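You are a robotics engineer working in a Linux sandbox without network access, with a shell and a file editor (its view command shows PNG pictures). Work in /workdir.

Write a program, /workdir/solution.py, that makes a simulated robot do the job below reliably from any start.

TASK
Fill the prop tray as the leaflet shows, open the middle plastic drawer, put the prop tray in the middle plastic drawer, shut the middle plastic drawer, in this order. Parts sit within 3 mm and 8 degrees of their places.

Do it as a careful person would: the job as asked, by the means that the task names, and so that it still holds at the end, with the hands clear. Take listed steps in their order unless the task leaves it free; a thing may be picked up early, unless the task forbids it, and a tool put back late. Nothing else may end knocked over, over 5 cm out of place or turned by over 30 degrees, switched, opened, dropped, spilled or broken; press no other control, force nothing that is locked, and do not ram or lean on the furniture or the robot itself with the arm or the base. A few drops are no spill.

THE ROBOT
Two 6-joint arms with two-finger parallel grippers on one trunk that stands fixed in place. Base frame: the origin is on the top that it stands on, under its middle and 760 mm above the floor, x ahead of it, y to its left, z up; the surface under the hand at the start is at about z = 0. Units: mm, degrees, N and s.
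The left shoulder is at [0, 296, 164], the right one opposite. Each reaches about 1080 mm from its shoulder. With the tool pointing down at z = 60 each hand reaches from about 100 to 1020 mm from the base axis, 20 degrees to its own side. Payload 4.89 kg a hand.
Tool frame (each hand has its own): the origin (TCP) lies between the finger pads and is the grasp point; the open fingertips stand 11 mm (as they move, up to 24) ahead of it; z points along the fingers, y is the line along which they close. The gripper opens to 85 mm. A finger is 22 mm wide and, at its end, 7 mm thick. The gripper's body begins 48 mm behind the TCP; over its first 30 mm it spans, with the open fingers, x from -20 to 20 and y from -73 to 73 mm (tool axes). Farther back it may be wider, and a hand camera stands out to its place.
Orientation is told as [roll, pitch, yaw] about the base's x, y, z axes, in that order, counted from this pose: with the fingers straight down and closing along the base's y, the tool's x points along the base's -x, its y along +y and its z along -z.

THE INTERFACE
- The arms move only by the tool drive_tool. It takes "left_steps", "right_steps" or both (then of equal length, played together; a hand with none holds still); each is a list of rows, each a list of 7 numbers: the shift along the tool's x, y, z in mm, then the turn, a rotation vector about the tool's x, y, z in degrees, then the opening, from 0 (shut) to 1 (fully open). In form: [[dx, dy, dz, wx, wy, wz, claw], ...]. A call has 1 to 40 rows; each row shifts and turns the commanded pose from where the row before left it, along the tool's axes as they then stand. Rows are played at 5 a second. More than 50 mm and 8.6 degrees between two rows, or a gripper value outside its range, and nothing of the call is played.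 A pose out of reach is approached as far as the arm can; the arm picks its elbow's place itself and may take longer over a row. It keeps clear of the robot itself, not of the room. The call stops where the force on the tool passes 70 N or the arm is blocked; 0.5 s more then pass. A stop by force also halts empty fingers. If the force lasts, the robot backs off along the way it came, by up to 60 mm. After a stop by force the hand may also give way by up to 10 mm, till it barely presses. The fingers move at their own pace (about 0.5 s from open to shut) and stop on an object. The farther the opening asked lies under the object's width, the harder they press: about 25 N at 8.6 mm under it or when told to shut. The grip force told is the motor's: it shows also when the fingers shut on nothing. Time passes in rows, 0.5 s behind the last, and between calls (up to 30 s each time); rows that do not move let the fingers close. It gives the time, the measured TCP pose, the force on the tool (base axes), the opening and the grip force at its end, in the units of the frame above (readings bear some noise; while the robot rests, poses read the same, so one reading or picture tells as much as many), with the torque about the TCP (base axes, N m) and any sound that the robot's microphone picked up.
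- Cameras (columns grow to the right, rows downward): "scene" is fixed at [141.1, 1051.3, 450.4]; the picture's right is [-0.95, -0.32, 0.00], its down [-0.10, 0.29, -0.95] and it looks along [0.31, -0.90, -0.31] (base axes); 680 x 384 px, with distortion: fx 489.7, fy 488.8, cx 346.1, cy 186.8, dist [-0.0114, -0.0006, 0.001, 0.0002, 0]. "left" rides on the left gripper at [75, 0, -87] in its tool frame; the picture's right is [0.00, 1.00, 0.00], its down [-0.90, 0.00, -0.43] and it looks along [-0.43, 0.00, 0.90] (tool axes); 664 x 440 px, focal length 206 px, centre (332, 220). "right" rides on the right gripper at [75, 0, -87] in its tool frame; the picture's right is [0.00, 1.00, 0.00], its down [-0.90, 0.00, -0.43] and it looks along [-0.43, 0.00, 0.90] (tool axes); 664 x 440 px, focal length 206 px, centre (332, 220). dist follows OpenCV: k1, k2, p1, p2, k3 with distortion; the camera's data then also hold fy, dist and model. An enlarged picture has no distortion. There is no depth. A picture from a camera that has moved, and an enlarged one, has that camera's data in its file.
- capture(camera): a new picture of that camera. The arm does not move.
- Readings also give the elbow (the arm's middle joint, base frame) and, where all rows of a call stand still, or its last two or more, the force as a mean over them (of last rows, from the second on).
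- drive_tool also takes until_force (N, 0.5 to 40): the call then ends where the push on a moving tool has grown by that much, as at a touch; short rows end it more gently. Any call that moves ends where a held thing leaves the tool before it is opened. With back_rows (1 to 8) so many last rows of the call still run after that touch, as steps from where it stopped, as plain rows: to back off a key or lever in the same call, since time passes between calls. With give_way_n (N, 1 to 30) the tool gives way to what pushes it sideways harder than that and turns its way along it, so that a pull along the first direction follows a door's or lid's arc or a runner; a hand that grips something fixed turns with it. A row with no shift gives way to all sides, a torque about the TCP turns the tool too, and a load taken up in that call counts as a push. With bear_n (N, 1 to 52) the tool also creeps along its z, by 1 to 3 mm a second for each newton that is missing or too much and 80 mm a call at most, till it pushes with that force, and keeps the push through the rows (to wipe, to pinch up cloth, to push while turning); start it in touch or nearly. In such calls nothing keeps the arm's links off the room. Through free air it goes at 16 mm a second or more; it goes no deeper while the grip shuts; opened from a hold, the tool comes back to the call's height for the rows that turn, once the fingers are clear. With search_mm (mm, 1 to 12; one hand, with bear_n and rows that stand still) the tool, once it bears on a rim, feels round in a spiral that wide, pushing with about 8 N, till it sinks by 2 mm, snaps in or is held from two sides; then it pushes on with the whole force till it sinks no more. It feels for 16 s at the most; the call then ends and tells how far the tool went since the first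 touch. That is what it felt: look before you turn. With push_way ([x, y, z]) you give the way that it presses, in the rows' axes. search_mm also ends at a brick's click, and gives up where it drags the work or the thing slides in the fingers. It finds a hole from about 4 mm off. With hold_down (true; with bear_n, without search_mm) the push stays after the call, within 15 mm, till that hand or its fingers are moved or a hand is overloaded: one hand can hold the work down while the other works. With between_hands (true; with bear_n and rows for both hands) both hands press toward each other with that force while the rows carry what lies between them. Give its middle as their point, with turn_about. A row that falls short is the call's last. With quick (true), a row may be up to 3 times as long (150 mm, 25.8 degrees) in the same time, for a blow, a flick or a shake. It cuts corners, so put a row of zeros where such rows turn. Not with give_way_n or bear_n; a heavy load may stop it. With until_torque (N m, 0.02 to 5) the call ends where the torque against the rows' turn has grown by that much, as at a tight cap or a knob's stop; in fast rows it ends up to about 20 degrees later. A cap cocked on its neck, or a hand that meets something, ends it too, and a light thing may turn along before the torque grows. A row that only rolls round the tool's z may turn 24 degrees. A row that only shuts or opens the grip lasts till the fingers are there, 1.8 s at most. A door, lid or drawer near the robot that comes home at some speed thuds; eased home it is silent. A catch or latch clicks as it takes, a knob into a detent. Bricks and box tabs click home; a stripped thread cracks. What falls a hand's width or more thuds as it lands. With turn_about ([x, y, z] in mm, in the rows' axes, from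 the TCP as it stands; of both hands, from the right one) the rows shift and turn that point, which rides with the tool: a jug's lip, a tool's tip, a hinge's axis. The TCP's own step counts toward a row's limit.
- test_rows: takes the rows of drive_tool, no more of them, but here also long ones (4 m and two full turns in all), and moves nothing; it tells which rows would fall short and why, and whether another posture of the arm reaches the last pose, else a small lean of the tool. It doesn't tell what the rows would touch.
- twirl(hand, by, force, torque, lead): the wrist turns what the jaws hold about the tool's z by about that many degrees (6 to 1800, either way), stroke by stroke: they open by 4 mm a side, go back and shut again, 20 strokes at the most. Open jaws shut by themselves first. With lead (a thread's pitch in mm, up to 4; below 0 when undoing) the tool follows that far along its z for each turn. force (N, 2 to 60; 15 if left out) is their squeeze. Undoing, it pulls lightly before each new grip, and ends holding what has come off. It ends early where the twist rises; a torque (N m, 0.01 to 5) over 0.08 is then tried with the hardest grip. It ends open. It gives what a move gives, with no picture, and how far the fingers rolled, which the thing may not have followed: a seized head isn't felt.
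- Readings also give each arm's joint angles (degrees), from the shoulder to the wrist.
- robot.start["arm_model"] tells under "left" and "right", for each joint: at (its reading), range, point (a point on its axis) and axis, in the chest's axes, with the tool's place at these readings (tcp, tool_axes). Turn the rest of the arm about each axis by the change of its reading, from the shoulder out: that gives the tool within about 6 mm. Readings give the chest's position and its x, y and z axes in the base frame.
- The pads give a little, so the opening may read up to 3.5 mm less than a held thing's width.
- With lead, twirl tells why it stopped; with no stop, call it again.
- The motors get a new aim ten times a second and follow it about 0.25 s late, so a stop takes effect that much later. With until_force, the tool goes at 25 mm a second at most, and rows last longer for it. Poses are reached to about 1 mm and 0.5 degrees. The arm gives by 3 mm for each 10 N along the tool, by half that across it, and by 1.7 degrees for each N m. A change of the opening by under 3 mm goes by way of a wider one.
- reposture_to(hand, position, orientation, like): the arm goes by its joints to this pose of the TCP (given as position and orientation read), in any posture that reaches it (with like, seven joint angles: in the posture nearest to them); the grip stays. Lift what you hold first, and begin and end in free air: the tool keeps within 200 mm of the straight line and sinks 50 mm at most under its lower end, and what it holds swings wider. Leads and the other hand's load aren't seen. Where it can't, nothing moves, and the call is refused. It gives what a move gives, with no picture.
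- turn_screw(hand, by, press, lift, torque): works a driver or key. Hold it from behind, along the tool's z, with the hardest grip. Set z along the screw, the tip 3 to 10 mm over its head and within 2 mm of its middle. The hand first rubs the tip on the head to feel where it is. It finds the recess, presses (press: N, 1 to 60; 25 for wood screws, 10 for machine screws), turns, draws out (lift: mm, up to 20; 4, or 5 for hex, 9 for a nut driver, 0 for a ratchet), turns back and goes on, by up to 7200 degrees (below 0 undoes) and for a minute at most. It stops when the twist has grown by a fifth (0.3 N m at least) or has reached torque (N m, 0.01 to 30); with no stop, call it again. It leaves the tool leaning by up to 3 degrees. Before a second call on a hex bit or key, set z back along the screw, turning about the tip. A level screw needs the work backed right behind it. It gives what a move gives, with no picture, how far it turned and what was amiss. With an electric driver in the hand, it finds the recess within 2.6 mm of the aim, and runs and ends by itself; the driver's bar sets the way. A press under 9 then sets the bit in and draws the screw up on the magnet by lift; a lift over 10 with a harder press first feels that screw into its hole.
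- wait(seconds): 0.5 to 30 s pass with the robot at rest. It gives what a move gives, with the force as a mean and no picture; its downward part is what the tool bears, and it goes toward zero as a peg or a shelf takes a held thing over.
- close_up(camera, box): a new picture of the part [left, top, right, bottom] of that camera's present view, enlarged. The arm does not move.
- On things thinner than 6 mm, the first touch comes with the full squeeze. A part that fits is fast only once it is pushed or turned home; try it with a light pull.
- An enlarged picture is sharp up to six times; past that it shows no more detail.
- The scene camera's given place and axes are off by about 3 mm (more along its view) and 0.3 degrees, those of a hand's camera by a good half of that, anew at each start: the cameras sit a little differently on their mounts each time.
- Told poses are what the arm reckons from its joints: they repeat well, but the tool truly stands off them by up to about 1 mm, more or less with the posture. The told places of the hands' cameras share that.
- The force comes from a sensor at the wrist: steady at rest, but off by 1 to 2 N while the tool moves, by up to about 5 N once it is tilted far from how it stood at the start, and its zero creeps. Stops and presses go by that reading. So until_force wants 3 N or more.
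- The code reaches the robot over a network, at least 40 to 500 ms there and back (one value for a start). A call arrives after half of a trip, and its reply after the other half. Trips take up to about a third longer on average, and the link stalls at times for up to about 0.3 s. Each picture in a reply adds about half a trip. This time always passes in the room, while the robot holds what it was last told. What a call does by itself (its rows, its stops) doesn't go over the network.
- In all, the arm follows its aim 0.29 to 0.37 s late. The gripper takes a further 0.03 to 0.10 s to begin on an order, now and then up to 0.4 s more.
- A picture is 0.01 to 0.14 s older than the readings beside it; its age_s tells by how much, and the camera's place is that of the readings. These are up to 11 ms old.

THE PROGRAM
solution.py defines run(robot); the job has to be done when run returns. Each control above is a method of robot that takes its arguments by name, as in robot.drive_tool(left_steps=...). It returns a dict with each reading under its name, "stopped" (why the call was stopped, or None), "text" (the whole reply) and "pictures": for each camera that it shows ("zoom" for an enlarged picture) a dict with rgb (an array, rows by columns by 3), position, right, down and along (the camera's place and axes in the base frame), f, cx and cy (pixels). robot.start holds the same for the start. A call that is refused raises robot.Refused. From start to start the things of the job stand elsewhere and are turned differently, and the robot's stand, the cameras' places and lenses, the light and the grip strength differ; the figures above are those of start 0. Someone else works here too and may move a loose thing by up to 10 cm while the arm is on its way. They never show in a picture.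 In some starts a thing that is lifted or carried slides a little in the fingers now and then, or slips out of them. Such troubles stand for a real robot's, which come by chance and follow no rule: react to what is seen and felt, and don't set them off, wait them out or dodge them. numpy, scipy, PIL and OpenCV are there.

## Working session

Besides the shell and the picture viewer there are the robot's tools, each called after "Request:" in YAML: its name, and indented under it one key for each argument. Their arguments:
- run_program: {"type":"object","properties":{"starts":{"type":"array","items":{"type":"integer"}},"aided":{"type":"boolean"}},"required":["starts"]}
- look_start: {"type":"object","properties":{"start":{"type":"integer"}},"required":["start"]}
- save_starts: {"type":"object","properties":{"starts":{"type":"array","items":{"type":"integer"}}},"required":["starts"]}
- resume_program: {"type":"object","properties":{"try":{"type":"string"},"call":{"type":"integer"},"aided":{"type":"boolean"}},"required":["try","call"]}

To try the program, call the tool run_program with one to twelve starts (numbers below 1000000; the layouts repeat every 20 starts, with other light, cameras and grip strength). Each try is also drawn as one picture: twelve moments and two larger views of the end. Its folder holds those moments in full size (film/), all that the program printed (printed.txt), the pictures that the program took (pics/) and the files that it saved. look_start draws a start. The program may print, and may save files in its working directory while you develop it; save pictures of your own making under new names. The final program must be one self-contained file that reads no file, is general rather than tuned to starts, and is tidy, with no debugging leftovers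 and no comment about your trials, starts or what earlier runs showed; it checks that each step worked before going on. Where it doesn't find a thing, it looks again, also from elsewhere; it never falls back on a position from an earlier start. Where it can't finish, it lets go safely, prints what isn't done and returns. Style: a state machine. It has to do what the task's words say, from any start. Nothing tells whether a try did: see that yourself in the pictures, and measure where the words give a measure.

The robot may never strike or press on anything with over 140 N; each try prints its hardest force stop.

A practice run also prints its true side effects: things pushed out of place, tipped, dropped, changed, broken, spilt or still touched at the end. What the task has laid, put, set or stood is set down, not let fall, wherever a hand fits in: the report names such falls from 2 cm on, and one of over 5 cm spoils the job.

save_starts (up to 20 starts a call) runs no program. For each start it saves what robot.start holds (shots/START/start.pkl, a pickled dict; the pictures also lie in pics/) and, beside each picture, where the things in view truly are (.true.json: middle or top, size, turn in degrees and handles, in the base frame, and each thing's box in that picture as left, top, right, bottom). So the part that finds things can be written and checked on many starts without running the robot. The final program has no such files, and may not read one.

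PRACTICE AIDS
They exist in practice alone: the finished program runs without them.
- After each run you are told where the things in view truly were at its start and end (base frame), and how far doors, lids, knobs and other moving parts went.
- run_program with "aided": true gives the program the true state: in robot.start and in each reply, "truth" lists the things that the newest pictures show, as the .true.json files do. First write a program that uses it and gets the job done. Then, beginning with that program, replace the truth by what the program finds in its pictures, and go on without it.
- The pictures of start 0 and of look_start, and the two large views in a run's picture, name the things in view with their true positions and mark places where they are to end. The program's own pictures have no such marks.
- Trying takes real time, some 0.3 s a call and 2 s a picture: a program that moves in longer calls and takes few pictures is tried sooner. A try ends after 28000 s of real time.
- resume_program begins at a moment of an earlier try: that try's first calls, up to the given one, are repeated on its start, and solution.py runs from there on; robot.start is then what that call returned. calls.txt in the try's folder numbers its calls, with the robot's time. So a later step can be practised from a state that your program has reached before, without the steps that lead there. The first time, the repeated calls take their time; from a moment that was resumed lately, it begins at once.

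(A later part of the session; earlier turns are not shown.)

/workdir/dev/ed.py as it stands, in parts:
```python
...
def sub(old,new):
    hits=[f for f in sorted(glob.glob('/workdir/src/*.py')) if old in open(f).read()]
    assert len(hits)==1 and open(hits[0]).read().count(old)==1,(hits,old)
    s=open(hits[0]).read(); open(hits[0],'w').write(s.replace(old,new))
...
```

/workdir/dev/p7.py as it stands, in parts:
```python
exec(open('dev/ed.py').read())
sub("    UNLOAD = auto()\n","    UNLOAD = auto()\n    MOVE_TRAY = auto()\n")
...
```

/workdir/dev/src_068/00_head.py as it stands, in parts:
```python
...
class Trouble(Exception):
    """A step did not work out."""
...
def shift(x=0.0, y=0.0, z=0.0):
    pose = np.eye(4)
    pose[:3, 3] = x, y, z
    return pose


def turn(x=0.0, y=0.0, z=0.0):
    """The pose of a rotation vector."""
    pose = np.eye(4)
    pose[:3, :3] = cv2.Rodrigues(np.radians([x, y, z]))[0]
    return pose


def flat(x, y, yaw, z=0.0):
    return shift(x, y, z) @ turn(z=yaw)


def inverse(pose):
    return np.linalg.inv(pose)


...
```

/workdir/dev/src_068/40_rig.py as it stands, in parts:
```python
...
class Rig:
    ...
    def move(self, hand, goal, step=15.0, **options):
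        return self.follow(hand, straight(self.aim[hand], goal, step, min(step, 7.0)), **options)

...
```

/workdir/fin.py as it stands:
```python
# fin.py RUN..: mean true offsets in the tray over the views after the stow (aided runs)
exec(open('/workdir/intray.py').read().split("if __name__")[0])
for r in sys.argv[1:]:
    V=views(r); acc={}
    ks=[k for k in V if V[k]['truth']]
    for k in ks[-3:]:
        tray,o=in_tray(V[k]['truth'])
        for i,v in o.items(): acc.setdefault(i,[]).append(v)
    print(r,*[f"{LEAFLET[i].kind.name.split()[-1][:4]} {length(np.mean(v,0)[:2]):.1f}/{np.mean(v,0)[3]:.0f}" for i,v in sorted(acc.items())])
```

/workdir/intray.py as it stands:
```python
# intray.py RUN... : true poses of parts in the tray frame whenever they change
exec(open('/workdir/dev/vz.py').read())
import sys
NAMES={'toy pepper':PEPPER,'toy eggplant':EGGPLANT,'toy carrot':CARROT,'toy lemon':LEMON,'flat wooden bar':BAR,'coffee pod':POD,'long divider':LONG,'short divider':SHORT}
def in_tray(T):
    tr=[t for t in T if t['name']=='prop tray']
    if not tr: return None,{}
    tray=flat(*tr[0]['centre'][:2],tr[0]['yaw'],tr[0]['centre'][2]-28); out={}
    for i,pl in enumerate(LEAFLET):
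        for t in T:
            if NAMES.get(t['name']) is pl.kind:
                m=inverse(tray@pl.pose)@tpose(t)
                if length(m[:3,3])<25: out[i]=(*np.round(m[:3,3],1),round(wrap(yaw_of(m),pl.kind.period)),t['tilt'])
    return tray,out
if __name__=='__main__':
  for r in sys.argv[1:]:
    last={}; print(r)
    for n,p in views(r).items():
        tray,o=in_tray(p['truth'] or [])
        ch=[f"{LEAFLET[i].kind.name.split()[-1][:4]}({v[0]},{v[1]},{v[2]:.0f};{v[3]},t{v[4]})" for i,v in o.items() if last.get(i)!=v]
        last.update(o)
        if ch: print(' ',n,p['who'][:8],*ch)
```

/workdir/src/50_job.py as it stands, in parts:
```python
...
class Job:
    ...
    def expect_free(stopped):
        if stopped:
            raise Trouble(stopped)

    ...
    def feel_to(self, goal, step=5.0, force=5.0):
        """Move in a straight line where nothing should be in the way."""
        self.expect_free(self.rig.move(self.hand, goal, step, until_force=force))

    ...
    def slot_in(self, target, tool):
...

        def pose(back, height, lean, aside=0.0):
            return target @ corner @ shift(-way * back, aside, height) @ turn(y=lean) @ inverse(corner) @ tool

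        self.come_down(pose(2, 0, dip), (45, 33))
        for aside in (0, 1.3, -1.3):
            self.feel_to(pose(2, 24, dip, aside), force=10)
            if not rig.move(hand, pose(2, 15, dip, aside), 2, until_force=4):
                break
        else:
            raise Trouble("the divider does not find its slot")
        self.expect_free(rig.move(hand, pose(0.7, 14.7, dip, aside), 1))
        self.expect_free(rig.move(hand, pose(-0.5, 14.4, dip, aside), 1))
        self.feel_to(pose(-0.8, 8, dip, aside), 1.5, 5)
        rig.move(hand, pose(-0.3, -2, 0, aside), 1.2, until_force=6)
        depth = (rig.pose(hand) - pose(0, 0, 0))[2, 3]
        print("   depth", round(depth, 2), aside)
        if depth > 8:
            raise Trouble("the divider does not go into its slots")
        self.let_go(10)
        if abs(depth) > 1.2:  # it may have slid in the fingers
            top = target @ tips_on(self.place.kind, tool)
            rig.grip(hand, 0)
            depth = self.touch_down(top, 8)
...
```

Request:
run_program:
  starts: [4154,88,89,90,91,92]
  aided: true

```text
start 4154: the program ran to its end; ended at 598 s after 275 calls; force stops 0; side effects: none; picture: runs/069_start4154/film.png
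truly, at the start (base frame, mm): prop tray middle [252.0, -18.0, 28.0], turned 37.0 degrees; long divider middle [460.0, 81.0, 22.0], turned -109.0 degrees; long divider middle [503.0, 67.0, 22.0], turned -109.0 degrees; short divider middle [545.0, 52.0, 22.0], turned -109.0 degrees; toy carrot middle [356.0, -426.0, 20.0], turned 81.0 degrees; toy eggplant middle [252.0, -226.0, 16.0], turned -159.0 degrees; toy pepper middle [614.0, -199.0, 22.0], turned 149.0 degrees; toy lemon middle [446.0, -481.0, 25.0], turned 31.0 degrees; flat wooden bar middle [574.0, -368.0, 8.0], turned -54.0 degrees; coffee pod middle [320.0, -312.0, 22.0], turned 152.0 degrees; toy carrot middle [327.0, 330.0, 20.0], turned 115.0 degrees; toy eggplant middle [261.0, 205.0, 16.0], turned 134.0 degrees; toy lemon middle [475.0, 216.0, 25.0], turned -150.0 degrees; coffee pod middle [408.0, 370.0, 22.0], turned -3.0 degrees; middle plastic drawer middle [802.0, -483.0, 136.0], slid to 0.0 (shut 0.0, open 210.0); middle plastic drawer inside top [761.0, -458.0, 122.0], turned -122.0 degrees
truly, at the end (base frame, mm): prop tray middle [762.0, -457.0, 150.0], turned -122.0 degrees; long divider middle [759.0, -407.0, 136.0], turned 58.0 degrees; long divider middle [807.0, -438.0, 136.0], turned 58.0 degrees; short divider middle [703.0, -497.0, 136.0], turned 58.0 degrees; toy carrot middle [734.0, -392.0, 146.0], turned -122.0 degrees; toy eggplant middle [252.0, -226.0, 16.0], turned -159.0 degrees; toy pepper middle [831.0, -453.0, 149.0], turned -122.0 degrees; toy lemon middle [446.0, -481.0, 25.0], turned 31.0 degrees; flat wooden bar middle [729.0, -512.0, 134.0], turned -121.0 degrees; coffee pod middle [320.0, -312.0, 22.0], turned 152.0 degrees; toy carrot middle [327.0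, 330.0, 20.0], turned 115.0 degrees; toy eggplant middle [783.0, -423.0, 142.0], turned -122.0 degrees; toy lemon middle [679.0, -481.0, 152.0], turned 58.0 degrees; coffee pod middle [777.0, -543.0, 149.0], turned 111.0 degrees; middle plastic drawer middle [803.0, -484.0, 136.0], slid to -0.0 (shut 0.0, open 210.0); middle plastic drawer inside top [762.0, -459.0, 122.0], turned -122.0 degrees
truly, parts that move: middle plastic drawer slides from 0 (shut) to 210 (open) mm: 0 at the start, 0 to 203.7 on the way, -0 at the end
The job is done.

start 88: the program ran to its end; ended at 610 s after 319 calls; force stops 0; side effects: none; picture: runs/069_start88/film.png
truly, at the start (base frame, mm): prop tray middle [300.0, 5.0, 28.0], turned -114.0 degrees; long divider middle [473.0, 50.0, 22.0], turned -91.0 degrees; long divider middle [518.0, 49.0, 22.0], turned -91.0 degrees; short divider middle [563.0, 48.0, 22.0], turned -91.0 degrees; toy carrot middle [381.0, -276.0, 20.0], turned -20.0 degrees; toy eggplant middle [259.0, -252.0, 16.0], turned 91.0 degrees; toy pepper middle [631.0, -277.0, 22.0], turned -107.0 degrees; toy lemon middle [249.0, -355.0, 25.0], turned 139.0 degrees; flat wooden bar middle [587.0, -166.0, 8.0], turned -14.0 degrees; coffee pod middle [458.0, -413.0, 22.0], turned 67.0 degrees; toy carrot middle [420.0, 297.0, 20.0], turned 179.0 degrees; toy eggplant middle [390.0, 201.0, 16.0], turned -162.0 degrees; toy lemon middle [445.0, 411.0, 25.0], turned 14.0 degrees; coffee pod middle [317.0, 340.0, 22.0], turned -112.0 degrees; middle plastic drawer middle [747.0, -453.0, 136.0], slid to 0.0 (shut 0.0, open 210.0); marker cap middle [453.0, -313.0, 10.0], turned -124.0 degrees
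truly, at the end (base frame, mm): prop tray middle [724.0, -411.0, 150.0], turned -151.0 degrees; long divider middle [746.0, -366.0, 136.0], turned -151.0 degrees; long divider middle [773.0, -417.0, 136.0], turned -151.0 degrees; short divider middle [654.0, -417.0, 136.0], turned -151.0 degrees; toy carrot middle [732.0, -341.0, 146.0], turned -151.0 degrees; toy eggplant middle [259.0, -252.0, 16.0], turned 91.0 degrees; toy pepper middle [787.0, -442.0, 149.0], turned -151.0 degrees; toy lemon middle [249.0, -355.0, 25.0], turned 139.0 degrees; flat wooden bar middle [666.0, -442.0, 134.0], turned 29.0 degrees; coffee pod middle [695.0, -493.0, 149.0], turned 3.0 degrees; toy carrot middle [420.0, 297.0, 20.0], turned 179.0 degrees; toy eggplant middle [759.0, -391.0, 142.0], turned -151.0 degrees; toy lemon middle [641.0, -391.0, 152.0], turned 29.0 degrees; coffee pod middle [317.0, 340.0, 22.0], turned -112.0 degrees; middle plastic drawer middle [748.0, -454.0, 136.0], slid to -0.0 (shut 0.0, open 210.0); middle plastic drawer inside top [724.0, -412.0, 122.0], turned -151.0 degrees
truly, parts that move: middle plastic drawer slides from 0 (shut) to 210 (open) mm: 0 at the start, 0 to 203.2 on the way, -0 at the end
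PLACE: stopped in row 5 (right hand): the force on the tool changed by as much as was asked
The job is done.

start 89: the program ran to its end; ended at 780 s after 371 calls; force stops 0; side effects: none; picture: runs/069_start89/film.png
truly, at the start (base frame, mm): prop tray middle [288.0, -20.0, 28.0], turned -20.0 degrees; long divider middle [460.0, 32.0, 22.0], turned -92.0 degrees; long divider middle [505.0, 31.0, 22.0], turned -92.0 degrees; short divider middle [550.0, 30.0, 22.0], turned -92.0 degrees; toy carrot middle [368.0, -301.0, 20.0], turned -104.0 degrees; toy eggplant middle [256.0, -417.0, 16.0], turned -71.0 degrees; toy pepper middle [539.0, -465.0, 22.0], turned 90.0 degrees; toy lemon middle [405.0, -497.0, 25.0], turned -129.0 degrees; flat wooden bar middle [628.0, -182.0, 8.0], turned 42.0 degrees; coffee pod middle [678.0, -267.0, 22.0], turned 176.0 degrees; toy carrot middle [525.0, 209.0, 20.0], turned 15.0 degrees; toy eggplant middle [268.0, 212.0, 16.0], turned 86.0 degrees; toy lemon middle [489.0, 342.0, 25.0], turned -142.0 degrees; coffee pod middle [352.0, 146.0, 22.0], turned -105.0 degrees; middle plastic drawer middle [803.0, -537.0, 136.0], slid to 0.0 (shut 0.0, open 210.0); middle plastic drawer inside top [771.0, -501.0, 122.0], turned -139.0 degrees
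truly, at the end (base frame, mm): prop tray middle [772.0, -502.0, 150.0], turned -139.0 degrees; long divider middle [784.0, -454.0, 136.0], turned -139.0 degrees; long divider middle [822.0, -496.0, 136.0], turned -139.0 degrees; short divider middle [705.0, -522.0, 136.0], turned -139.0 degrees; toy carrot middle [368.0, -301.0, 20.0], turned -104.0 degrees; toy eggplant middle [256.0, -417.0, 16.0], turned -71.0 degrees; toy pepper middle [842.0, -518.0, 149.0], turned -139.0 degrees; toy lemon middle [405.0, -497.0, 25.0], turned -129.0 degrees; flat wooden bar middle [724.0, -543.0, 134.0], turned 41.0 degrees; coffee pod middle [678.0, -267.0, 22.0], turned 176.0 degrees; toy carrot middle [766.0, -432.0, 146.0], turned -139.0 degrees; toy eggplant middle [803.0, -475.0, 142.0], turned -139.0 degrees; toy lemon middle [687.0, -501.0, 152.0], turned 41.0 degrees; coffee pod middle [761.0, -588.0, 149.0], turned 179.0 degrees; middle plastic drawer middle [804.0, -539.0, 136.0], slid to -0.0 (shut 0.0, open 210.0); middle plastic drawer inside top [773.0, -503.0, 122.0], turned -139.0 degrees
truly, parts that move: middle plastic drawer slides from 0 (shut) to 210 (open) mm: 0 at the start, 0 to 204.2 on the way, -0 at the end; top plastic drawer slides from 0 (shut) to 210 (open) mm: 0.3 at the start, 0.3 to 0.3 on the way, 0.3 at the end
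PICK: the long divider has slipped out
SLIDE_CLEAR: something is in the way of the fingertips
PLACE: stopped in row 5 (right hand): the force on the tool changed by as much as was asked
The job is done.

start 90: the program ran to its end; ended at 592 s after 287 calls; force stops 0; side effects: none; picture: runs/069_start90/film.png
truly, at the start (base frame, mm): prop tray middle [302.0, -11.0, 28.0], turned 80.0 degrees; long divider middle [450.0, 13.0, 22.0], turned -88.0 degrees; long divider middle [495.0, 15.0, 22.0], turned -88.0 degrees; short divider middle [540.0, 16.0, 22.0], turned -88.0 degrees; toy carrot middle [378.0, -548.0, 20.0], turned 7.0 degrees; toy eggplant middle [377.0, -227.0, 16.0], turned 148.0 degrees; toy pepper middle [606.0, -292.0, 22.0], turned -115.0 degrees; toy lemon middle [510.0, -558.0, 25.0], turned -157.0 degrees; flat wooden bar middle [704.0, -5.0, 8.0], turned -13.0 degrees; coffee pod middle [468.0, -428.0, 22.0], turned 100.0 degrees; toy carrot middle [388.0, 189.0, 20.0], turned 101.0 degrees; toy eggplant middle [489.0, 183.0, 16.0], turned 18.0 degrees; toy lemon middle [278.0, 196.0, 25.0], turned 99.0 degrees; coffee pod middle [300.0, 378.0, 22.0], turned -159.0 degrees; middle plastic drawer middle [795.0, -481.0, 136.0], slid to 0.0 (shut 0.0, open 210.0); middle plastic drawer inside top [767.0, -442.0, 122.0], turned -144.0 degrees
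truly, at the end (base frame, mm): prop tray middle [767.0, -441.0, 150.0], turned -144.0 degrees; long divider middle [782.0, -395.0, 136.0], turned 36.0 degrees; long divider middle [816.0, -440.0, 136.0], turned 37.0 degrees; short divider middle [698.0, -456.0, 136.0], turned 36.0 degrees; toy carrot middle [378.0, -548.0, 20.0], turned 7.0 degrees; toy eggplant middle [800.0, -418.0, 142.0], turned -144.0 degrees; toy pepper middle [835.0, -464.0, 149.0], turned -143.0 degrees; toy lemon middle [510.0, -558.0, 25.0], turned -157.0 degrees; flat wooden bar middle [715.0, -479.0, 134.0], turned 36.0 degrees; coffee pod middle [750.0, -526.0, 149.0], turned 174.0 degrees; toy carrot middle [766.0, -370.0, 146.0], turned -143.0 degrees; toy eggplant middle [489.0, 183.0, 16.0], turned 18.0 degrees; toy lemon middle [679.0, -432.0, 152.0], turned -144.0 degrees; coffee pod middle [300.0, 378.0, 22.0], turned -159.0 degrees; middle plastic drawer middle [796.0, -482.0, 136.0], slid to -0.0 (shut 0.0, open 210.0); middle plastic drawer inside top [767.0, -443.0, 122.0], turned -144.0 degrees
truly, parts that move: middle plastic drawer slides from 0 (shut) to 210 (open) mm: 0 at the start, 0 to 204.9 on the way, -0 at the end
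The job is done.

start 91: the program ran to its end; ended at 644 s after 289 calls; force stops 0; side effects: none; picture: runs/069_start91/film.png
truly, at the start (base frame, mm): prop tray middle [279.0, -20.0, 28.0], turned -92.0 degrees; long divider middle [478.0, 64.0, 22.0], turned -96.0 degrees; long divider middle [523.0, 60.0, 22.0], turned -96.0 degrees; short divider middle [568.0, 55.0, 22.0], turned -96.0 degrees; toy carrot middle [253.0, -210.0, 20.0], turned -7.0 degrees; toy eggplant middle [246.0, -356.0, 16.0], turned 76.0 degrees; toy pepper middle [601.0, -340.0, 22.0], turned -109.0 degrees; toy lemon middle [335.0, -408.0, 25.0], turned 142.0 degrees; flat wooden bar middle [691.0, -332.0, 8.0], turned 40.0 degrees; coffee pod middle [528.0, -510.0, 22.0], turned -25.0 degrees; toy carrot middle [457.0, 193.0, 20.0], turned 168.0 degrees; toy eggplant middle [310.0, 168.0, 16.0], turned 111.0 degrees; toy lemon middle [471.0, 347.0, 25.0], turned -174.0 degrees; coffee pod middle [248.0, 280.0, 22.0], turned 103.0 degrees; middle plastic drawer middle [787.0, -511.0, 136.0], slid to 0.0 (shut 0.0, open 210.0); middle plastic drawer inside top [762.0, -471.0, 122.0], turned -148.0 degrees
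truly, at the end (base frame, mm): prop tray middle [762.0, -470.0, 150.0], turned -148.0 degrees; long divider middle [781.0, -425.0, 136.0], turned -148.0 degrees; long divider middle [811.0, -473.0, 136.0], turned -148.0 degrees; short divider middle [692.0, -481.0, 136.0], turned -148.0 degrees; toy carrot middle [253.0, -210.0, 20.0], turned -7.0 degrees; toy eggplant middle [246.0, -356.0, 16.0], turned 76.0 degrees; toy pepper middle [827.0, -497.0, 149.0], turned -148.0 degrees; toy lemon middle [335.0, -408.0, 25.0], turned 142.0 degrees; flat wooden bar middle [707.0, -505.0, 134.0], turned 32.0 degrees; coffee pod middle [737.0, -553.0, 149.0], turned 110.0 degrees; toy carrot middle [767.0, -399.0, 146.0], turned -148.0 degrees; toy eggplant middle [796.0, -449.0, 142.0], turned -147.0 degrees; toy lemon middle [677.0, -456.0, 152.0], turned -149.0 degrees; coffee pod middle [248.0, 280.0, 22.0], turned 103.0 degrees; middle plastic drawer middle [787.0, -513.0, 136.0], slid to -0.0 (shut 0.0, open 210.0); middle plastic drawer inside top [762.0, -473.0, 122.0], turned -148.0 degrees
truly, parts that move: middle plastic drawer slides from 0 (shut) to 210 (open) mm: 0 at the start, 0 to 202.4 on the way, -0 at the end
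The job is done.

start 92: the program ran to its end; ended at 883 s after 368 calls; force stops 0; side effects: none; picture: runs/069_start92/film.png
truly, at the start (base frame, mm): prop tray middle [203.0, -91.0, 28.0], turned -132.0 degrees; long divider middle [435.0, -10.0, 22.0], turned -91.0 degrees; long divider middle [480.0, -11.0, 22.0], turned -91.0 degrees; short divider middle [525.0, -11.0, 22.0], turned -91.0 degrees; toy carrot middle [296.0, -373.0, 20.0], turned -12.0 degrees; toy eggplant middle [214.0, -474.0, 16.0], turned 57.0 degrees; toy pepper middle [537.0, -382.0, 22.0], turned -110.0 degrees; toy lemon middle [472.0, -570.0, 25.0], turned 34.0 degrees; flat wooden bar middle [649.0, -392.0, 8.0], turned 5.0 degrees; coffee pod middle [342.0, -480.0, 22.0], turned -53.0 degrees; toy carrot middle [217.0, 200.0, 20.0], turned -159.0 degrees; toy eggplant middle [425.0, 295.0, 16.0], turned -176.0 degrees; toy lemon middle [295.0, 299.0, 25.0], turned 64.0 degrees; coffee pod middle [418.0, 129.0, 22.0], turned 89.0 degrees; middle plastic drawer middle [741.0, -487.0, 136.0], slid to 0.0 (shut 0.0, open 210.0); middle plastic drawer inside top [704.0, -457.0, 122.0], turned -128.0 degrees
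truly, at the end (base frame, mm): prop tray middle [712.0, -455.0, 150.0], turned -129.0 degrees; long divider middle [715.0, -406.0, 136.0], turned -130.0 degrees; long divider middle [760.0, -443.0, 136.0], turned -129.0 degrees; short divider middle [649.0, -486.0, 136.0], turned -129.0 degrees; toy carrot middle [296.0, -373.0, 20.0], turned -12.0 degrees; toy eggplant middle [214.0, -474.0, 16.0], turned 57.0 degrees; toy pepper middle [782.0, -462.0, 149.0], turned -130.0 degrees; toy lemon middle [472.0, -570.0, 25.0], turned 34.0 degrees; flat wooden bar middle [671.0, -506.0, 134.0], turned -129.0 degrees; coffee pod middle [342.0, -480.0, 22.0], turned -53.0 degrees; toy carrot middle [694.0, -387.0, 146.0], turned -130.0 degrees; toy eggplant middle [737.0, -424.0, 142.0], turned -129.0 degrees; toy lemon middle [627.0, -469.0, 152.0], turned 50.0 degrees; coffee pod middle [716.0, -541.0, 149.0], turned -29.0 degrees; middle plastic drawer middle [748.0, -488.0, 136.0], slid to -0.0 (shut 0.0, open 210.0); middle plastic drawer inside top [712.0, -458.0, 122.0], turned -130.0 degrees
truly, parts that move: middle plastic drawer slides from 0 (shut) to 210 (open) mm: 0 at the start, 0 to 203.3 on the way, -0 at the end; top plastic drawer slides from 0 (shut) to 210 (open) mm: 0 at the start, 0 to 0.2 on the way, 0.2 at the end
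PICK: no wooden bar is in sight and in reach
PLACE: stopped in row 8 (right hand): the held thing left the tool
The job is done.
```

```bash
cd /workdir; python3 fin.py 069_start4154 069_start88 069_start89 069_start90 069_start91 069_start92; for r in 4154 88 89 90 91 92; do echo == $r; grep -E "^ +(carried|stowed|cabinet|handle out|drawer)" runs/069_start$r/log.txt; done
```

```text
069_start4154 divi 0.9/0 divi 0.3/0 divi 1.1/0 eggp 0.8/0 pepp 1.3/0 carr 0.9/0 bar 1.2/1 pod 1.2/0 lemo 0.3/0
069_start88 divi 1.1/0 divi 0.5/0 divi 0.3/0 eggp 0.9/0 pepp 0.9/0 carr 0.3/0 bar 2.1/0 pod 1.1/0 lemo 1.1/0
069_start89 divi 0.9/0 divi 0.6/0 divi 0.3/0 eggp 0.3/0 pepp 1.4/0 carr 0.9/0 bar 1.0/0 pod 0.7/0 lemo 1.2/0
069_start90 divi 0.8/1 divi 1.4/0 divi 0.7/0 eggp 0.8/0 pepp 1.3/1 carr 0.6/1 bar 0.4/0 pod 1.4/0 lemo 2.1/0
069_start91 divi 0.7/0 divi 1.1/0 divi 1.5/0 eggp 0.8/1 pepp 0.1/0 carr 1.2/0 bar 1.1/0 pod 1.3/0 lemo 1.0/-1
069_start92 divi 1.2/0 divi 0.7/-1 divi 0.6/0 eggp 1.1/0 pepp 2.0/-1 carr 0.6/-1 bar 1.2/0 pod 0.4/0 lemo 0.7/-1
== 4154
   cabinet [-0.01 -0.14 -0.09  0.89] 1
   drawer [-0.56  0.87 -0.07  0.85]
   carried [-0.3   0.21 -7.6   0.08 -0.    0.05  0.95  0.61]
   stowed [-0.19 -0.17 -0.2 ]
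   cabinet [ 0.9   0.23 -0.06  0.91] 1
   handle out 0.0
== 88
   cabinet [-0.2   0.08  0.03  0.9 ] 1
   drawer [ 0.23  0.39 -0.14  0.87]
   carried [-0.67 -0.39 -0.11  0.05 -0.   -0.08  0.94  0.62]
   stowed [-0.06  0.13 -0.49]
   cabinet [ 0.8  -0.22 -0.02  0.9 ] 1
   handle out 0.25
== 89
   cabinet [-0.13 -0.49  0.4   0.88] 1
   drawer [ 0.03  0.09 -0.05  0.79]
   carried [ 0.01  0.82 -4.81  0.3  -0.    0.08  0.95  0.62]
   stowed [-0.53 -0.18 -0.09]
   cabinet [ 1.78 -0.65  0.13  0.92] 1
   handle out 0.25
== 90
   cabinet [-0.01 -0.37 -0.01  0.9 ] 1
   drawer [ 0.49  0.78 -0.08  0.86]
   carried [ 0.67 -0.68 -0.6  -0.15 -0.    0.14  1.    0.59]
   stowed [0.03 0.21 0.2 ]
   cabinet [1.07 0.13 0.01 0.92] 1
   handle out 0.25
== 91
   cabinet [-0.18 -0.3   0.01  0.88] 1
   drawer [0.8  0.41 0.04 0.81]
   carried [ 0.54  0.28 -0.2   0.06  0.   -0.15  1.    0.57]
   stowed [ 0.24  0.31 -0.09]
   cabinet [ 1.65 -0.98  0.17  0.92] 1
   handle out 0.0
== 92
   cabinet [ 4.6   8.72 -1.58  0.96] 1
   drawer [ 0.19 -0.25 -0.04  0.81]
   carried [  1.32  -0.07 -20.61   0.13   0.    -0.17   0.96   0.59]
   stowed [-0.08  0.24  0.11]
   cabinet [ 1.47 -1.2   0.06  0.95] 1
   handle out 0.25
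```

```bash
cd /workdir && cat lg.sh; for r in 88 89; do echo == $r; grep -v "^     off" runs/069_start$r/log.txt | grep -B14 -A6 "^PLACE: stopped" | cut -c1-220; done
```

```text
#!/bin/sh
sed -e 's/; the commanded pose.*//; s/the force on the tool changed by as much as was asked/FORCE/; s/ T \[[^]]*\]//; s/stopped in row/ROW/; s/ ([a-z]* hand)//; s/{.until_force.: \([0-9.]*\)}/uf\1/; s/, / /g; s/put_in_place/put/; s/[_a-z]*main._run_code.//' /workdir/runs/$1/log.txt | cut -c1-${2:-210}
== 88
#51 82.7 put_in_place r n5  [290.7, 54.4, 96.2] [0.0, 0.0, 66.0] F [0.6, -0.3, -0.5] T [0.03, 0.08, 0.0] gap 2.9 26.2 
#52 pic put_in_place/tool_in_part ('long divider', [291.0, 54.0, 64.0], -114.0, 1)
   held long divider [-1.42  0.28  0.   -0.   -0.   -0.13  1.    0.39]
#53 84.1 put_in_place/slot_in/come_down/feel_to r n3 {'until_force': 5.0} [292.6, 55.9, 83.0] [-0.4, -3.3, 66.0] F [0.0, 0.2, -0.7] T [-0.04, 0.0, 0.0] gap 2.9 26.4 
#54 85.4 put_in_place/slot_in/come_down/feel_to r n3 {'until_force': 5.0} [292.3, 55.9, 70.2] [-0.4, -3.2, 66.0] F [0.2, -0.5, -0.3] T [0.06, 0.02, 0.01] gap 2.9 26.5 
#55 86.5 put_in_place/slot_in/feel_to r n2 {'until_force': 10} [292.4, 55.8, 61.9] [-0.4, -3.3, 66.0] F [0.3, 0.5, -0.2] T [-0.08, 0.05, 0.0] gap 2.9 26.2 
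#56 87.5 put_in_place/slot_in r n5 {'until_force': 4} [292.4, 56.0, 60.7] [-0.4, -3.3, 66.0] F [-0.2, -0.7, 0.8] T [0.06, -0.04, -0.01] gap 2.9 26.5 stopped in row 3 (right hand): the force on the tool changed by as much
#57 88.4 put_in_place/slot_in/feel_to r n1 {'until_force': 10} [290.4, 56.7, 61.5] [0.2, -3.1, 66.0] F [0.8, -1.6, -0.4] T [0.17, 0.03, 0.03] gap 2.9 26.5 
#58 89.6 put_in_place/slot_in r n5 {'until_force': 4} [290.7, 56.9, 60.6] [0.3, -3.4, 66.0] F [0.5, -0.7, 0.2] T [0.1, 0.05, -0.02] gap 2.9 26.2 stopped in row 3 (right hand): the force on the tool changed by as much as 
#59 90.4 put_in_place/slot_in/feel_to r n1 {'until_force': 10} [291.8, 54.8, 61.4] [0.1, -2.7, 65.9] F [-0.2, 0.3, 0.0] T [-0.04, 0.09, -0.03] gap 2.9 26.1 
#60 92.1 put_in_place/slot_in r n5 {'until_force': 4} [293.0, 55.6, 52.8] [0.0, -2.7, 66.0] F [0.2, -0.2, -0.1] T [0.02, 0.04, 0.01] gap 2.9 26.4 
#61 93.2 put_in_place/slot_in r n2  [292.9, 54.2, 53.0] [0.0, -2.7, 66.0] F [-0.1, 1.4, -0.2] T [-0.15, 0.0, -0.02] gap 2.9 26.6 
#62 94.2 put_in_place/slot_in r n2  [292.2, 53.6, 51.8] [0.0, -2.7, 66.0] F [0.7, 1.4, -0.3] T [-0.14, 0.05, 0.02] gap 2.9 26.4 
#63 96.1 put_in_place/slot_in/feel_to r n5 {'until_force': 5} [291.9, 52.9, 48.2] [-0.2, -2.7, 66.0] F [0.1, 0.0, -0.7] T [-0.01, 0.01, 0.01] gap 2.9 25.8 stopped in row 5 (right hand): the force on the tool changed by a
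PLACE: stopped in row 5 (right hand): the force on the tool changed by as much as was asked
   state RECOVER
#64 98.9 recover r n11  [290.5, 50.2, 110.9] [-0.2, -2.7, 66.0] F [-0.1, -0.5, -1.0] T [0.07, -0.01, -0.01] gap 2.9 26.0 
   state SET_ASIDE
#65 101.0 set_aside/travel r n7  [159.6, 104.5, 105.5] [-0.3, 0.0, 89.2] F [-0.1, -0.1, -0.7] T [0.0, -0.02, -0.01] gap 2.9 26.2 
#66 103.7 set_aside/come_down/feel_to r n10 {'until_force': 5.0} [160.0, 104.8, 59.6] [-0.3, 0.0, 89.2] F [0.1, -0.1, -0.2] T [0.0, 0.02, 0.0] gap 2.9 26.2 
#67 107.5 set_aside/set_down r n28 {'until_force': 3} [160.1, 105.4, 43.1] [-0.3, 0.0, 89.2] F [-0.2, 0.2, 0.4] T [-0.05, -0.01, 0.02] gap 2.9 25.6 stopped in row 16 (right hand): the force on the tool changed by as much
== 89
   state PLACE
#61 124.8 put_in_place r n13  [248.4, 46.3, 159.3] [0.0, 0.0, 161.1] F [0.1, 0.4, 0.0] T [-0.04, 0.0, -0.01] gap 2.7 20.5 
#62 pic put_in_place/locate_tray ('long divider', [248.0, 46.0, 127.0], -19.0, 1)
   tray [-0.43 -0.58 -0.01  1.    0.93]
#63 126.9 put_in_place r n5  [261.6, 71.9, 95.8] [-0.1, 0.0, 161.0] F [0.2, 0.0, 0.6] T [0.0, 0.01, 0.01] gap 2.7 20.8 
#64 pic put_in_place/tool_in_part ('long divider', [262.0, 72.0, 64.0], -19.0, 1)
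   held long divider [-0.78  0.09  0.    0.    0.   -0.04  1.    0.37]
#65 128.7 put_in_place/slot_in/come_down/feel_to r n3 {'until_force': 5.0} [260.5, 72.3, 83.0] [0.1, -3.0, 161.0] F [-0.5, 0.0, 0.5] T [0.0, -0.07, 0.02] gap 2.7 20.4 
#66 130.1 put_in_place/slot_in/come_down/feel_to r n3 {'until_force': 5.0} [259.6, 73.3, 70.6] [0.1, -3.0, 161.1] F [-0.3, -0.1, 0.5] T [0.02, -0.07, 0.01] gap 2.7 19.8 
#67 131.3 put_in_place/slot_in/feel_to r n2 {'until_force': 10} [259.9, 72.9, 61.9] [0.1, -3.0, 161.1] F [-0.3, 0.1, 0.8] T [0.0, -0.05, 0.02] gap 2.7 20.5 
#68 133.1 put_in_place/slot_in r n5 {'until_force': 4} [260.3, 73.0, 53.1] [0.1, -3.0, 161.1] F [-0.4, -0.2, 0.5] T [0.04, -0.06, 0.02] gap 2.7 20.3 
#69 134.3 put_in_place/slot_in r n2  [261.0, 72.2, 53.0] [0.0, -3.0, 161.1] F [-0.4, 0.2, 0.4] T [0.04, -0.08, 0.03] gap 2.7 20.1 
#70 135.5 put_in_place/slot_in r n2  [262.2, 72.1, 51.9] [0.1, -3.0, 161.0] F [-0.8, 0.1, 0.7] T [0.0, -0.06, 0.0] gap 2.7 20.4 
#71 137.4 put_in_place/slot_in/feel_to r n5 {'until_force': 5} [262.8, 71.5, 48.9] [0.1, -3.0, 161.0] F [-0.2, -0.2, -0.1] T [0.04, -0.01, 0.0] gap 2.7 20.5 stopped in row 5 (right hand): the force on the tool changed by
PLACE: stopped in row 5 (right hand): the force on the tool changed by as much as was asked
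   state RECOVER
#72 140.4 recover r n11  [266.7, 70.9, 109.8] [0.5, -3.3, 161.0] F [-0.1, -0.2, 0.3] T [0.03, -0.03, -0.01] gap 2.7 20.7 
   state SET_ASIDE
#73 143.9 set_aside/travel r n13  [369.3, 254.9, 104.7] [0.7, -0.1, 88.5] F [-0.5, -0.3, 0.0] T [0.04, -0.08, 0.0] gap 2.7 20.8 
#74 146.5 set_aside/come_down/feel_to r n9 {'until_force': 5.0} [370.0, 255.4, 59.6] [0.7, -0.1, 88.6] F [0.0, -0.1, 0.7] T [0.01, -0.01, 0.01] gap 2.7 20.5 
#75 150.8 set_aside/set_down r n28 {'until_force': 3} [369.6, 255.3, 42.2] [0.7, -0.2, 88.6] F [0.2, 0.4, 1.5] T [0.01, -0.01, 0.0] gap 2.7 20.7 stopped in row 18 (right hand): the force on the tool changed by as much as
```

```bash
cd /workdir && cat trayerr.py; python3 trayerr.py 069_start88 069_start89 | head -30; cat inhand.py | head -30; ./lg.sh 069_start88 200 | sed -n '/^#4[5-9] /,/^#64 /p' | head -60
```

```text
exec(open('/workdir/intray.py').read().split("if __name__")[0])
for r in sys.argv[1:]:
    P=views(r); N=list(P); tray=None; out=[]
    for n,m in zip(N,N[1:]):
        p=P[n]; t,_=in_tray(p['truth'] or []); tray=tray if t is None else t
        if p['tray'] is not None and not np.allclose(p['tray'],P[m]['tray']):
            e=inverse(tray)@P[m]['tray']; out.append(f"{n}{p['who'][0]}{p['hand'][0].upper()}({e[0,3]:.1f},{e[1,3]:.1f},{yaw_of(e):.1f})")
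    print(r,*out)
069_start88 26pR(-1.3,-0.0,-0.1) 41iR(-0.9,-1.3,-0.1) 50pR(-1.1,-0.7,-0.1) 80pR(-1.0,-0.0,0.2) 95iR(-1.1,-0.5,0.2) 104pR(-1.3,-0.3,0.2) 119iR(-0.6,0.1,0.4) 129pR(0.2,0.1,0.4) 140iR(-0.5,-0.3,-0.5) 163pR(-0.6,-0.2,-0.4) 174iR(-0.5,-0.3,-0.4) 183pR(-0.5,-0.1,-0.5) 194iR(-0.4,-0.2,-0.5) 204pL(0.9,-0.2,-0.4) 215iL(0.9,-0.2,-0.4) 225pR(-1.1,-0.2,-0.5) 236iR(-1.2,-0.4,-0.4) 246pL(0.4,-0.2,-0.4) 257iL(0.2,-0.4,-0.3) 270iL(0.2,-0.2,-0.3) 287sR(-0.8,0.2,-0.4) 298sR(0.3,27.6,-0.1) 306iR(-0.4,-0.3,-0.2)
069_start89 29iR(0.1,0.6,-0.0) 45iR(1.1,0.4,0.0) 47iR(1.0,0.5,-0.0) 62pR(0.6,-0.1,-0.0) 88pR(0.4,-0.8,-0.2) 107iR(0.8,-0.4,-0.5) 116pR(0.7,-0.5,-0.5) 131iR(-0.1,-0.5,-0.4) 140pR(-0.2,-0.3,-0.4) 159iR(0.1,-1.1,-0.3) 169pL(0.7,-0.2,-0.3) 180iL(1.0,-0.2,-0.3) 190pR(1.5,-0.7,-0.3) 201iR(1.5,-0.7,-0.3) 211pL(0.9,-0.5,-0.3) 222iL(0.8,-0.3,-0.3) 232pR(1.5,-0.6,-0.3) 243iR(1.6,-0.6,-0.3) 253iR(1.5,-0.7,-0.3) 262pR(0.1,-0.8,-0.3) 274iR(0.1,-0.8,-0.2) 287iR(0.2,-0.6,-0.3) 300iR(-0.0,-1.0,-0.2) 310pL(0.5,0.0,-0.3) 321iL(0.4,0.1,-0.3) 338sR(0.8,-0.0,-0.3) 350sR(-0.3,28.8,-0.2) 358iR(-0.2,1.5,-0.1)
# inhand.py RUN... : true pose of the held thing against what the grasp assumed, and what vision said
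exec(open('/workdir/intray.py').read().split("if __name__")[0])
for r in sys.argv[1:]:
    L=open(f'/workdir/runs/{r}/log.txt').read().split('\n')
    for n,p in views(r).items():
        if not p['who'].startswith('put') or p['tool'] is None: continue
        k=LEAFLET[p['place']].kind; v=mkview(p); th=v.tool@inverse(p['tool'])
        i=[j for j,l in enumerate(L) if l.startswith(f'#{n} pic')][0]
        for t in p['truth']:
            if NAMES.get(t['name']) is k and length(np.array(t['centre'])-th[:3,3])<30:
                m=inverse(th)@tpose(t); print(r,n,k.name[:8],np.round(m[:3,3],1),round(wrap(yaw_of(m),k.period),1),'t',t['tilt'],'|',L[i+1].split('[')[-1][:70])
#45 74.6 pick/feel_to r n10 uf5.0 [473.3 50.7 42.1] [-0.1 0.1 89.2] F [-0.6 0.2 0.0] gap 23.5 0.0 
     off [-0.   0.  -0.3 -0.1 -0.1  0. ]
#46 75.9 pick/grip r n2  [473.3 50.7 42.1] [-0.1 0.1 89.2] F [-0.1 0.3 -0.3] gap 2.9 27.1 
     off [-0.   0.  -0.2 -0.1 -0.1  0. ]
#47 77.2 pick r n3  [473.6 50.8 54.6] [-0.1 0.1 89.2] F [0.4 -0.3 -1.4] gap 4.4 0.1 
     off [ 0.3  0.1  0.2 -0.1 -0.1  0. ]
#48 78.6 pick r n4  [473.3 50.7 110.2] [-0.1 0.1 89.2] F [0.5 0.3 -0.7] gap 2.9 26.3 
     off [-0.   0.   0.2 -0.1 -0.1  0. ]
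   state PLACE
#49 80.9 put r n8  [318.2 47.1 160.1] [0.0 0.0 66.0] F [-0.1 0.3 -1.0] gap 2.9 26.7 
     off [-0.3  0.6  0.1  0.   0.   0.1]
#50 pic put/locate_tray ('long divider' [318.0 46.0 128.0] -114.0 1) ('short divider' [564.0 48.0 22.0] -91.0 0)
   tray [-0.19  0.57 -0.03  1.    0.94]
#51 82.7 put r n5  [290.7 54.4 96.2] [0.0 0.0 66.0] F [0.6 -0.3 -0.5] gap 2.9 26.2 
     off [-0.6 -0.1  0.1  0.1  0.1  0.1]
#52 pic put/tool_in_part ('long divider' [291.0 54.0 64.0] -114.0 1)
   held long divider [-1.42  0.28  0.   -0.   -0.   -0.13  1.    0.39]
#53 84.1 put/slot_in/come_down/feel_to r n3 uf5.0 [292.6 55.9 83.0] [-0.4 -3.3 66.0] F [0.0 0.2 -0.7] gap 2.9 26.4 
     off [ 0.7 -0.1  0.4  0.  -0.3 -0. ]
#54 85.4 put/slot_in/come_down/feel_to r n3 uf5.0 [292.3 55.9 70.2] [-0.4 -3.2 66.0] F [0.2 -0.5 -0.3] gap 2.9 26.5 
     off [ 0.4 -0.1 -0.4 -0.1 -0.3 -0. ]
#55 86.5 put/slot_in/feel_to r n2 uf10 [292.4 55.8 61.9] [-0.4 -3.3 66.0] F [0.3 0.5 -0.2] gap 2.9 26.2 
     off [ 0.5 -0.2  0.3  0.  -0.3 -0. ]
#56 87.5 put/slot_in r n5 uf4 [292.4 56.0 60.7] [-0.4 -3.3 66.0] F [-0.2 -0.7 0.8] gap 2.9 26.5 ROW 3: FORCE
     off [ 0.5 -0.   8.1  0.  -0.3 -0. ]
#57 88.4 put/slot_in/feel_to r n1 uf10 [290.4 56.7 61.5] [0.2 -3.1 66.0] F [0.8 -1.6 -0.4] gap 2.9 26.5 
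     off [-0.3  0.2 -0.1  0.1  0.3 -0. ]
#58 89.6 put/slot_in r n5 uf4 [290.7 56.9 60.6] [0.3 -3.4 66.0] F [0.5 -0.7 0.2] gap 2.9 26.2 ROW 3: FORCE
     off [-0.   0.4  8.   0.4  0.3 -0. ]
#59 90.4 put/slot_in/feel_to r n1 uf10 [291.8 54.8 61.4] [0.1 -2.7 65.9] F [-0.2 0.3 0.0] gap 2.9 26.1 
     off [-1.3 -0.7 -0.2 -0.3  0.4 -0.1]
#60 92.1 put/slot_in r n5 uf4 [293.0 55.6 52.8] [0.0 -2.7 66.0] F [0.2 -0.2 -0.1] gap 2.9 26.4 
     off [-0.1  0.1  0.2 -0.4  0.3 -0. ]
#61 93.2 put/slot_in r n2  [292.9 54.2 53.0] [0.0 -2.7 66.0] F [-0.1 1.4 -0.2] gap 2.9 26.6 
     off [ 0.3 -0.1  0.7 -0.4  0.3 -0. ]
#62 94.2 put/slot_in r n2  [292.2 53.6 51.8] [0.0 -2.7 66.0] F [0.7 1.4 -0.3] gap 2.9 26.4 
     off [ 0.1  0.4 -0.2 -0.4  0.3 -0. ]
#63 96.1 put/slot_in/feel_to r n5 uf5 [291.9 52.9 48.2] [-0.2 -2.7 66.0] F [0.1 0.0 -0.7] gap 2.9 25.8 ROW 5: FORCE
     off [-0.1 -0.   2.6 -0.5  0.1 -0. ]
PLACE: ROW 5: FORCE
   state RECOVER
#64 98.9 recover r n11  [290.5 50.2 110.9] [-0.2 -2.7 66.0] F [-0.1 -0.5 -1.0] gap 2.9 26.0 
```

```bash
cd /workdir && for f in runs/0[4-6]*/log.txt; do a=$(grep -c "slot_in r n5 {'until_force': 4}.*stopped\|slot_in l n5 {'until_force': 4}.*stopped" $f); b=$(grep -c "slot_in/feel_to . n[45] {'until_force': 5}.*stopped" $f); c=$(grep -c "^   depth" $f); echo $(basename $(dirname $f)) $a $b $c; done | awk '{A+=$2;B+=$3;C+=$4; if($2+$3>0)print} END{print A,B,C}'
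```

```text
053_start82 1 1 3
069_start88 2 1 3
069_start89 0 1 3
3 3 183
```

```bash
cd /workdir && python3 - <<'EOF'
exec(open('dev/ed.py').read())
sub('''        def pose(back, height, lean, aside=0.0):
            return target @ corner @ shift(-way * back, aside, height) @ turn(y=lean) @ inverse(corner) @ tool
''','''        def pose(back, height, lean, aside=0.0, skew=0.0):
            return target @ corner @ flat(-way * back, aside, skew, height) @ turn(y=lean) @ inverse(corner) @ tool
''')
sub('''            raise Trouble("the divider does not find its slot")
''','''            raise Trouble("the divider does not find its first slot")
''')
sub('''        self.expect_free(rig.move(hand, pose(-0.5, 14.4, dip, aside), 1))
        self.feel_to(pose(-0.8, 8, dip, aside), 1.5, 5)
        rig.move(hand, pose(-0.3, -2, 0, aside), 1.2, until_force=6)
''','''        for back, skew in ((-0.5, 0), (-1.5, dip / 5), (-1.5, -dip / 5)):
            self.expect_free(rig.move(hand, pose(back, 14.4, dip, aside, skew), 1))
            if not rig.move(hand, pose(back - 0.3, 8, dip, aside, skew), 1.5, until_force=5):
                break
        else:
            raise Trouble("the divider does not find its second slot")
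        rig.move(hand, pose(back + 0.2, -2, 0, aside, skew), 1.2, until_force=6)
''')
EOF
grep -n "def flat" -A3 src/00_head.py; ./build.sh dev
```

```text
41:def flat(x, y, yaw, z=0.0):
42-    return shift(x, y, z) @ turn(z=yaw)
43-
44-
2190 solution.py
```

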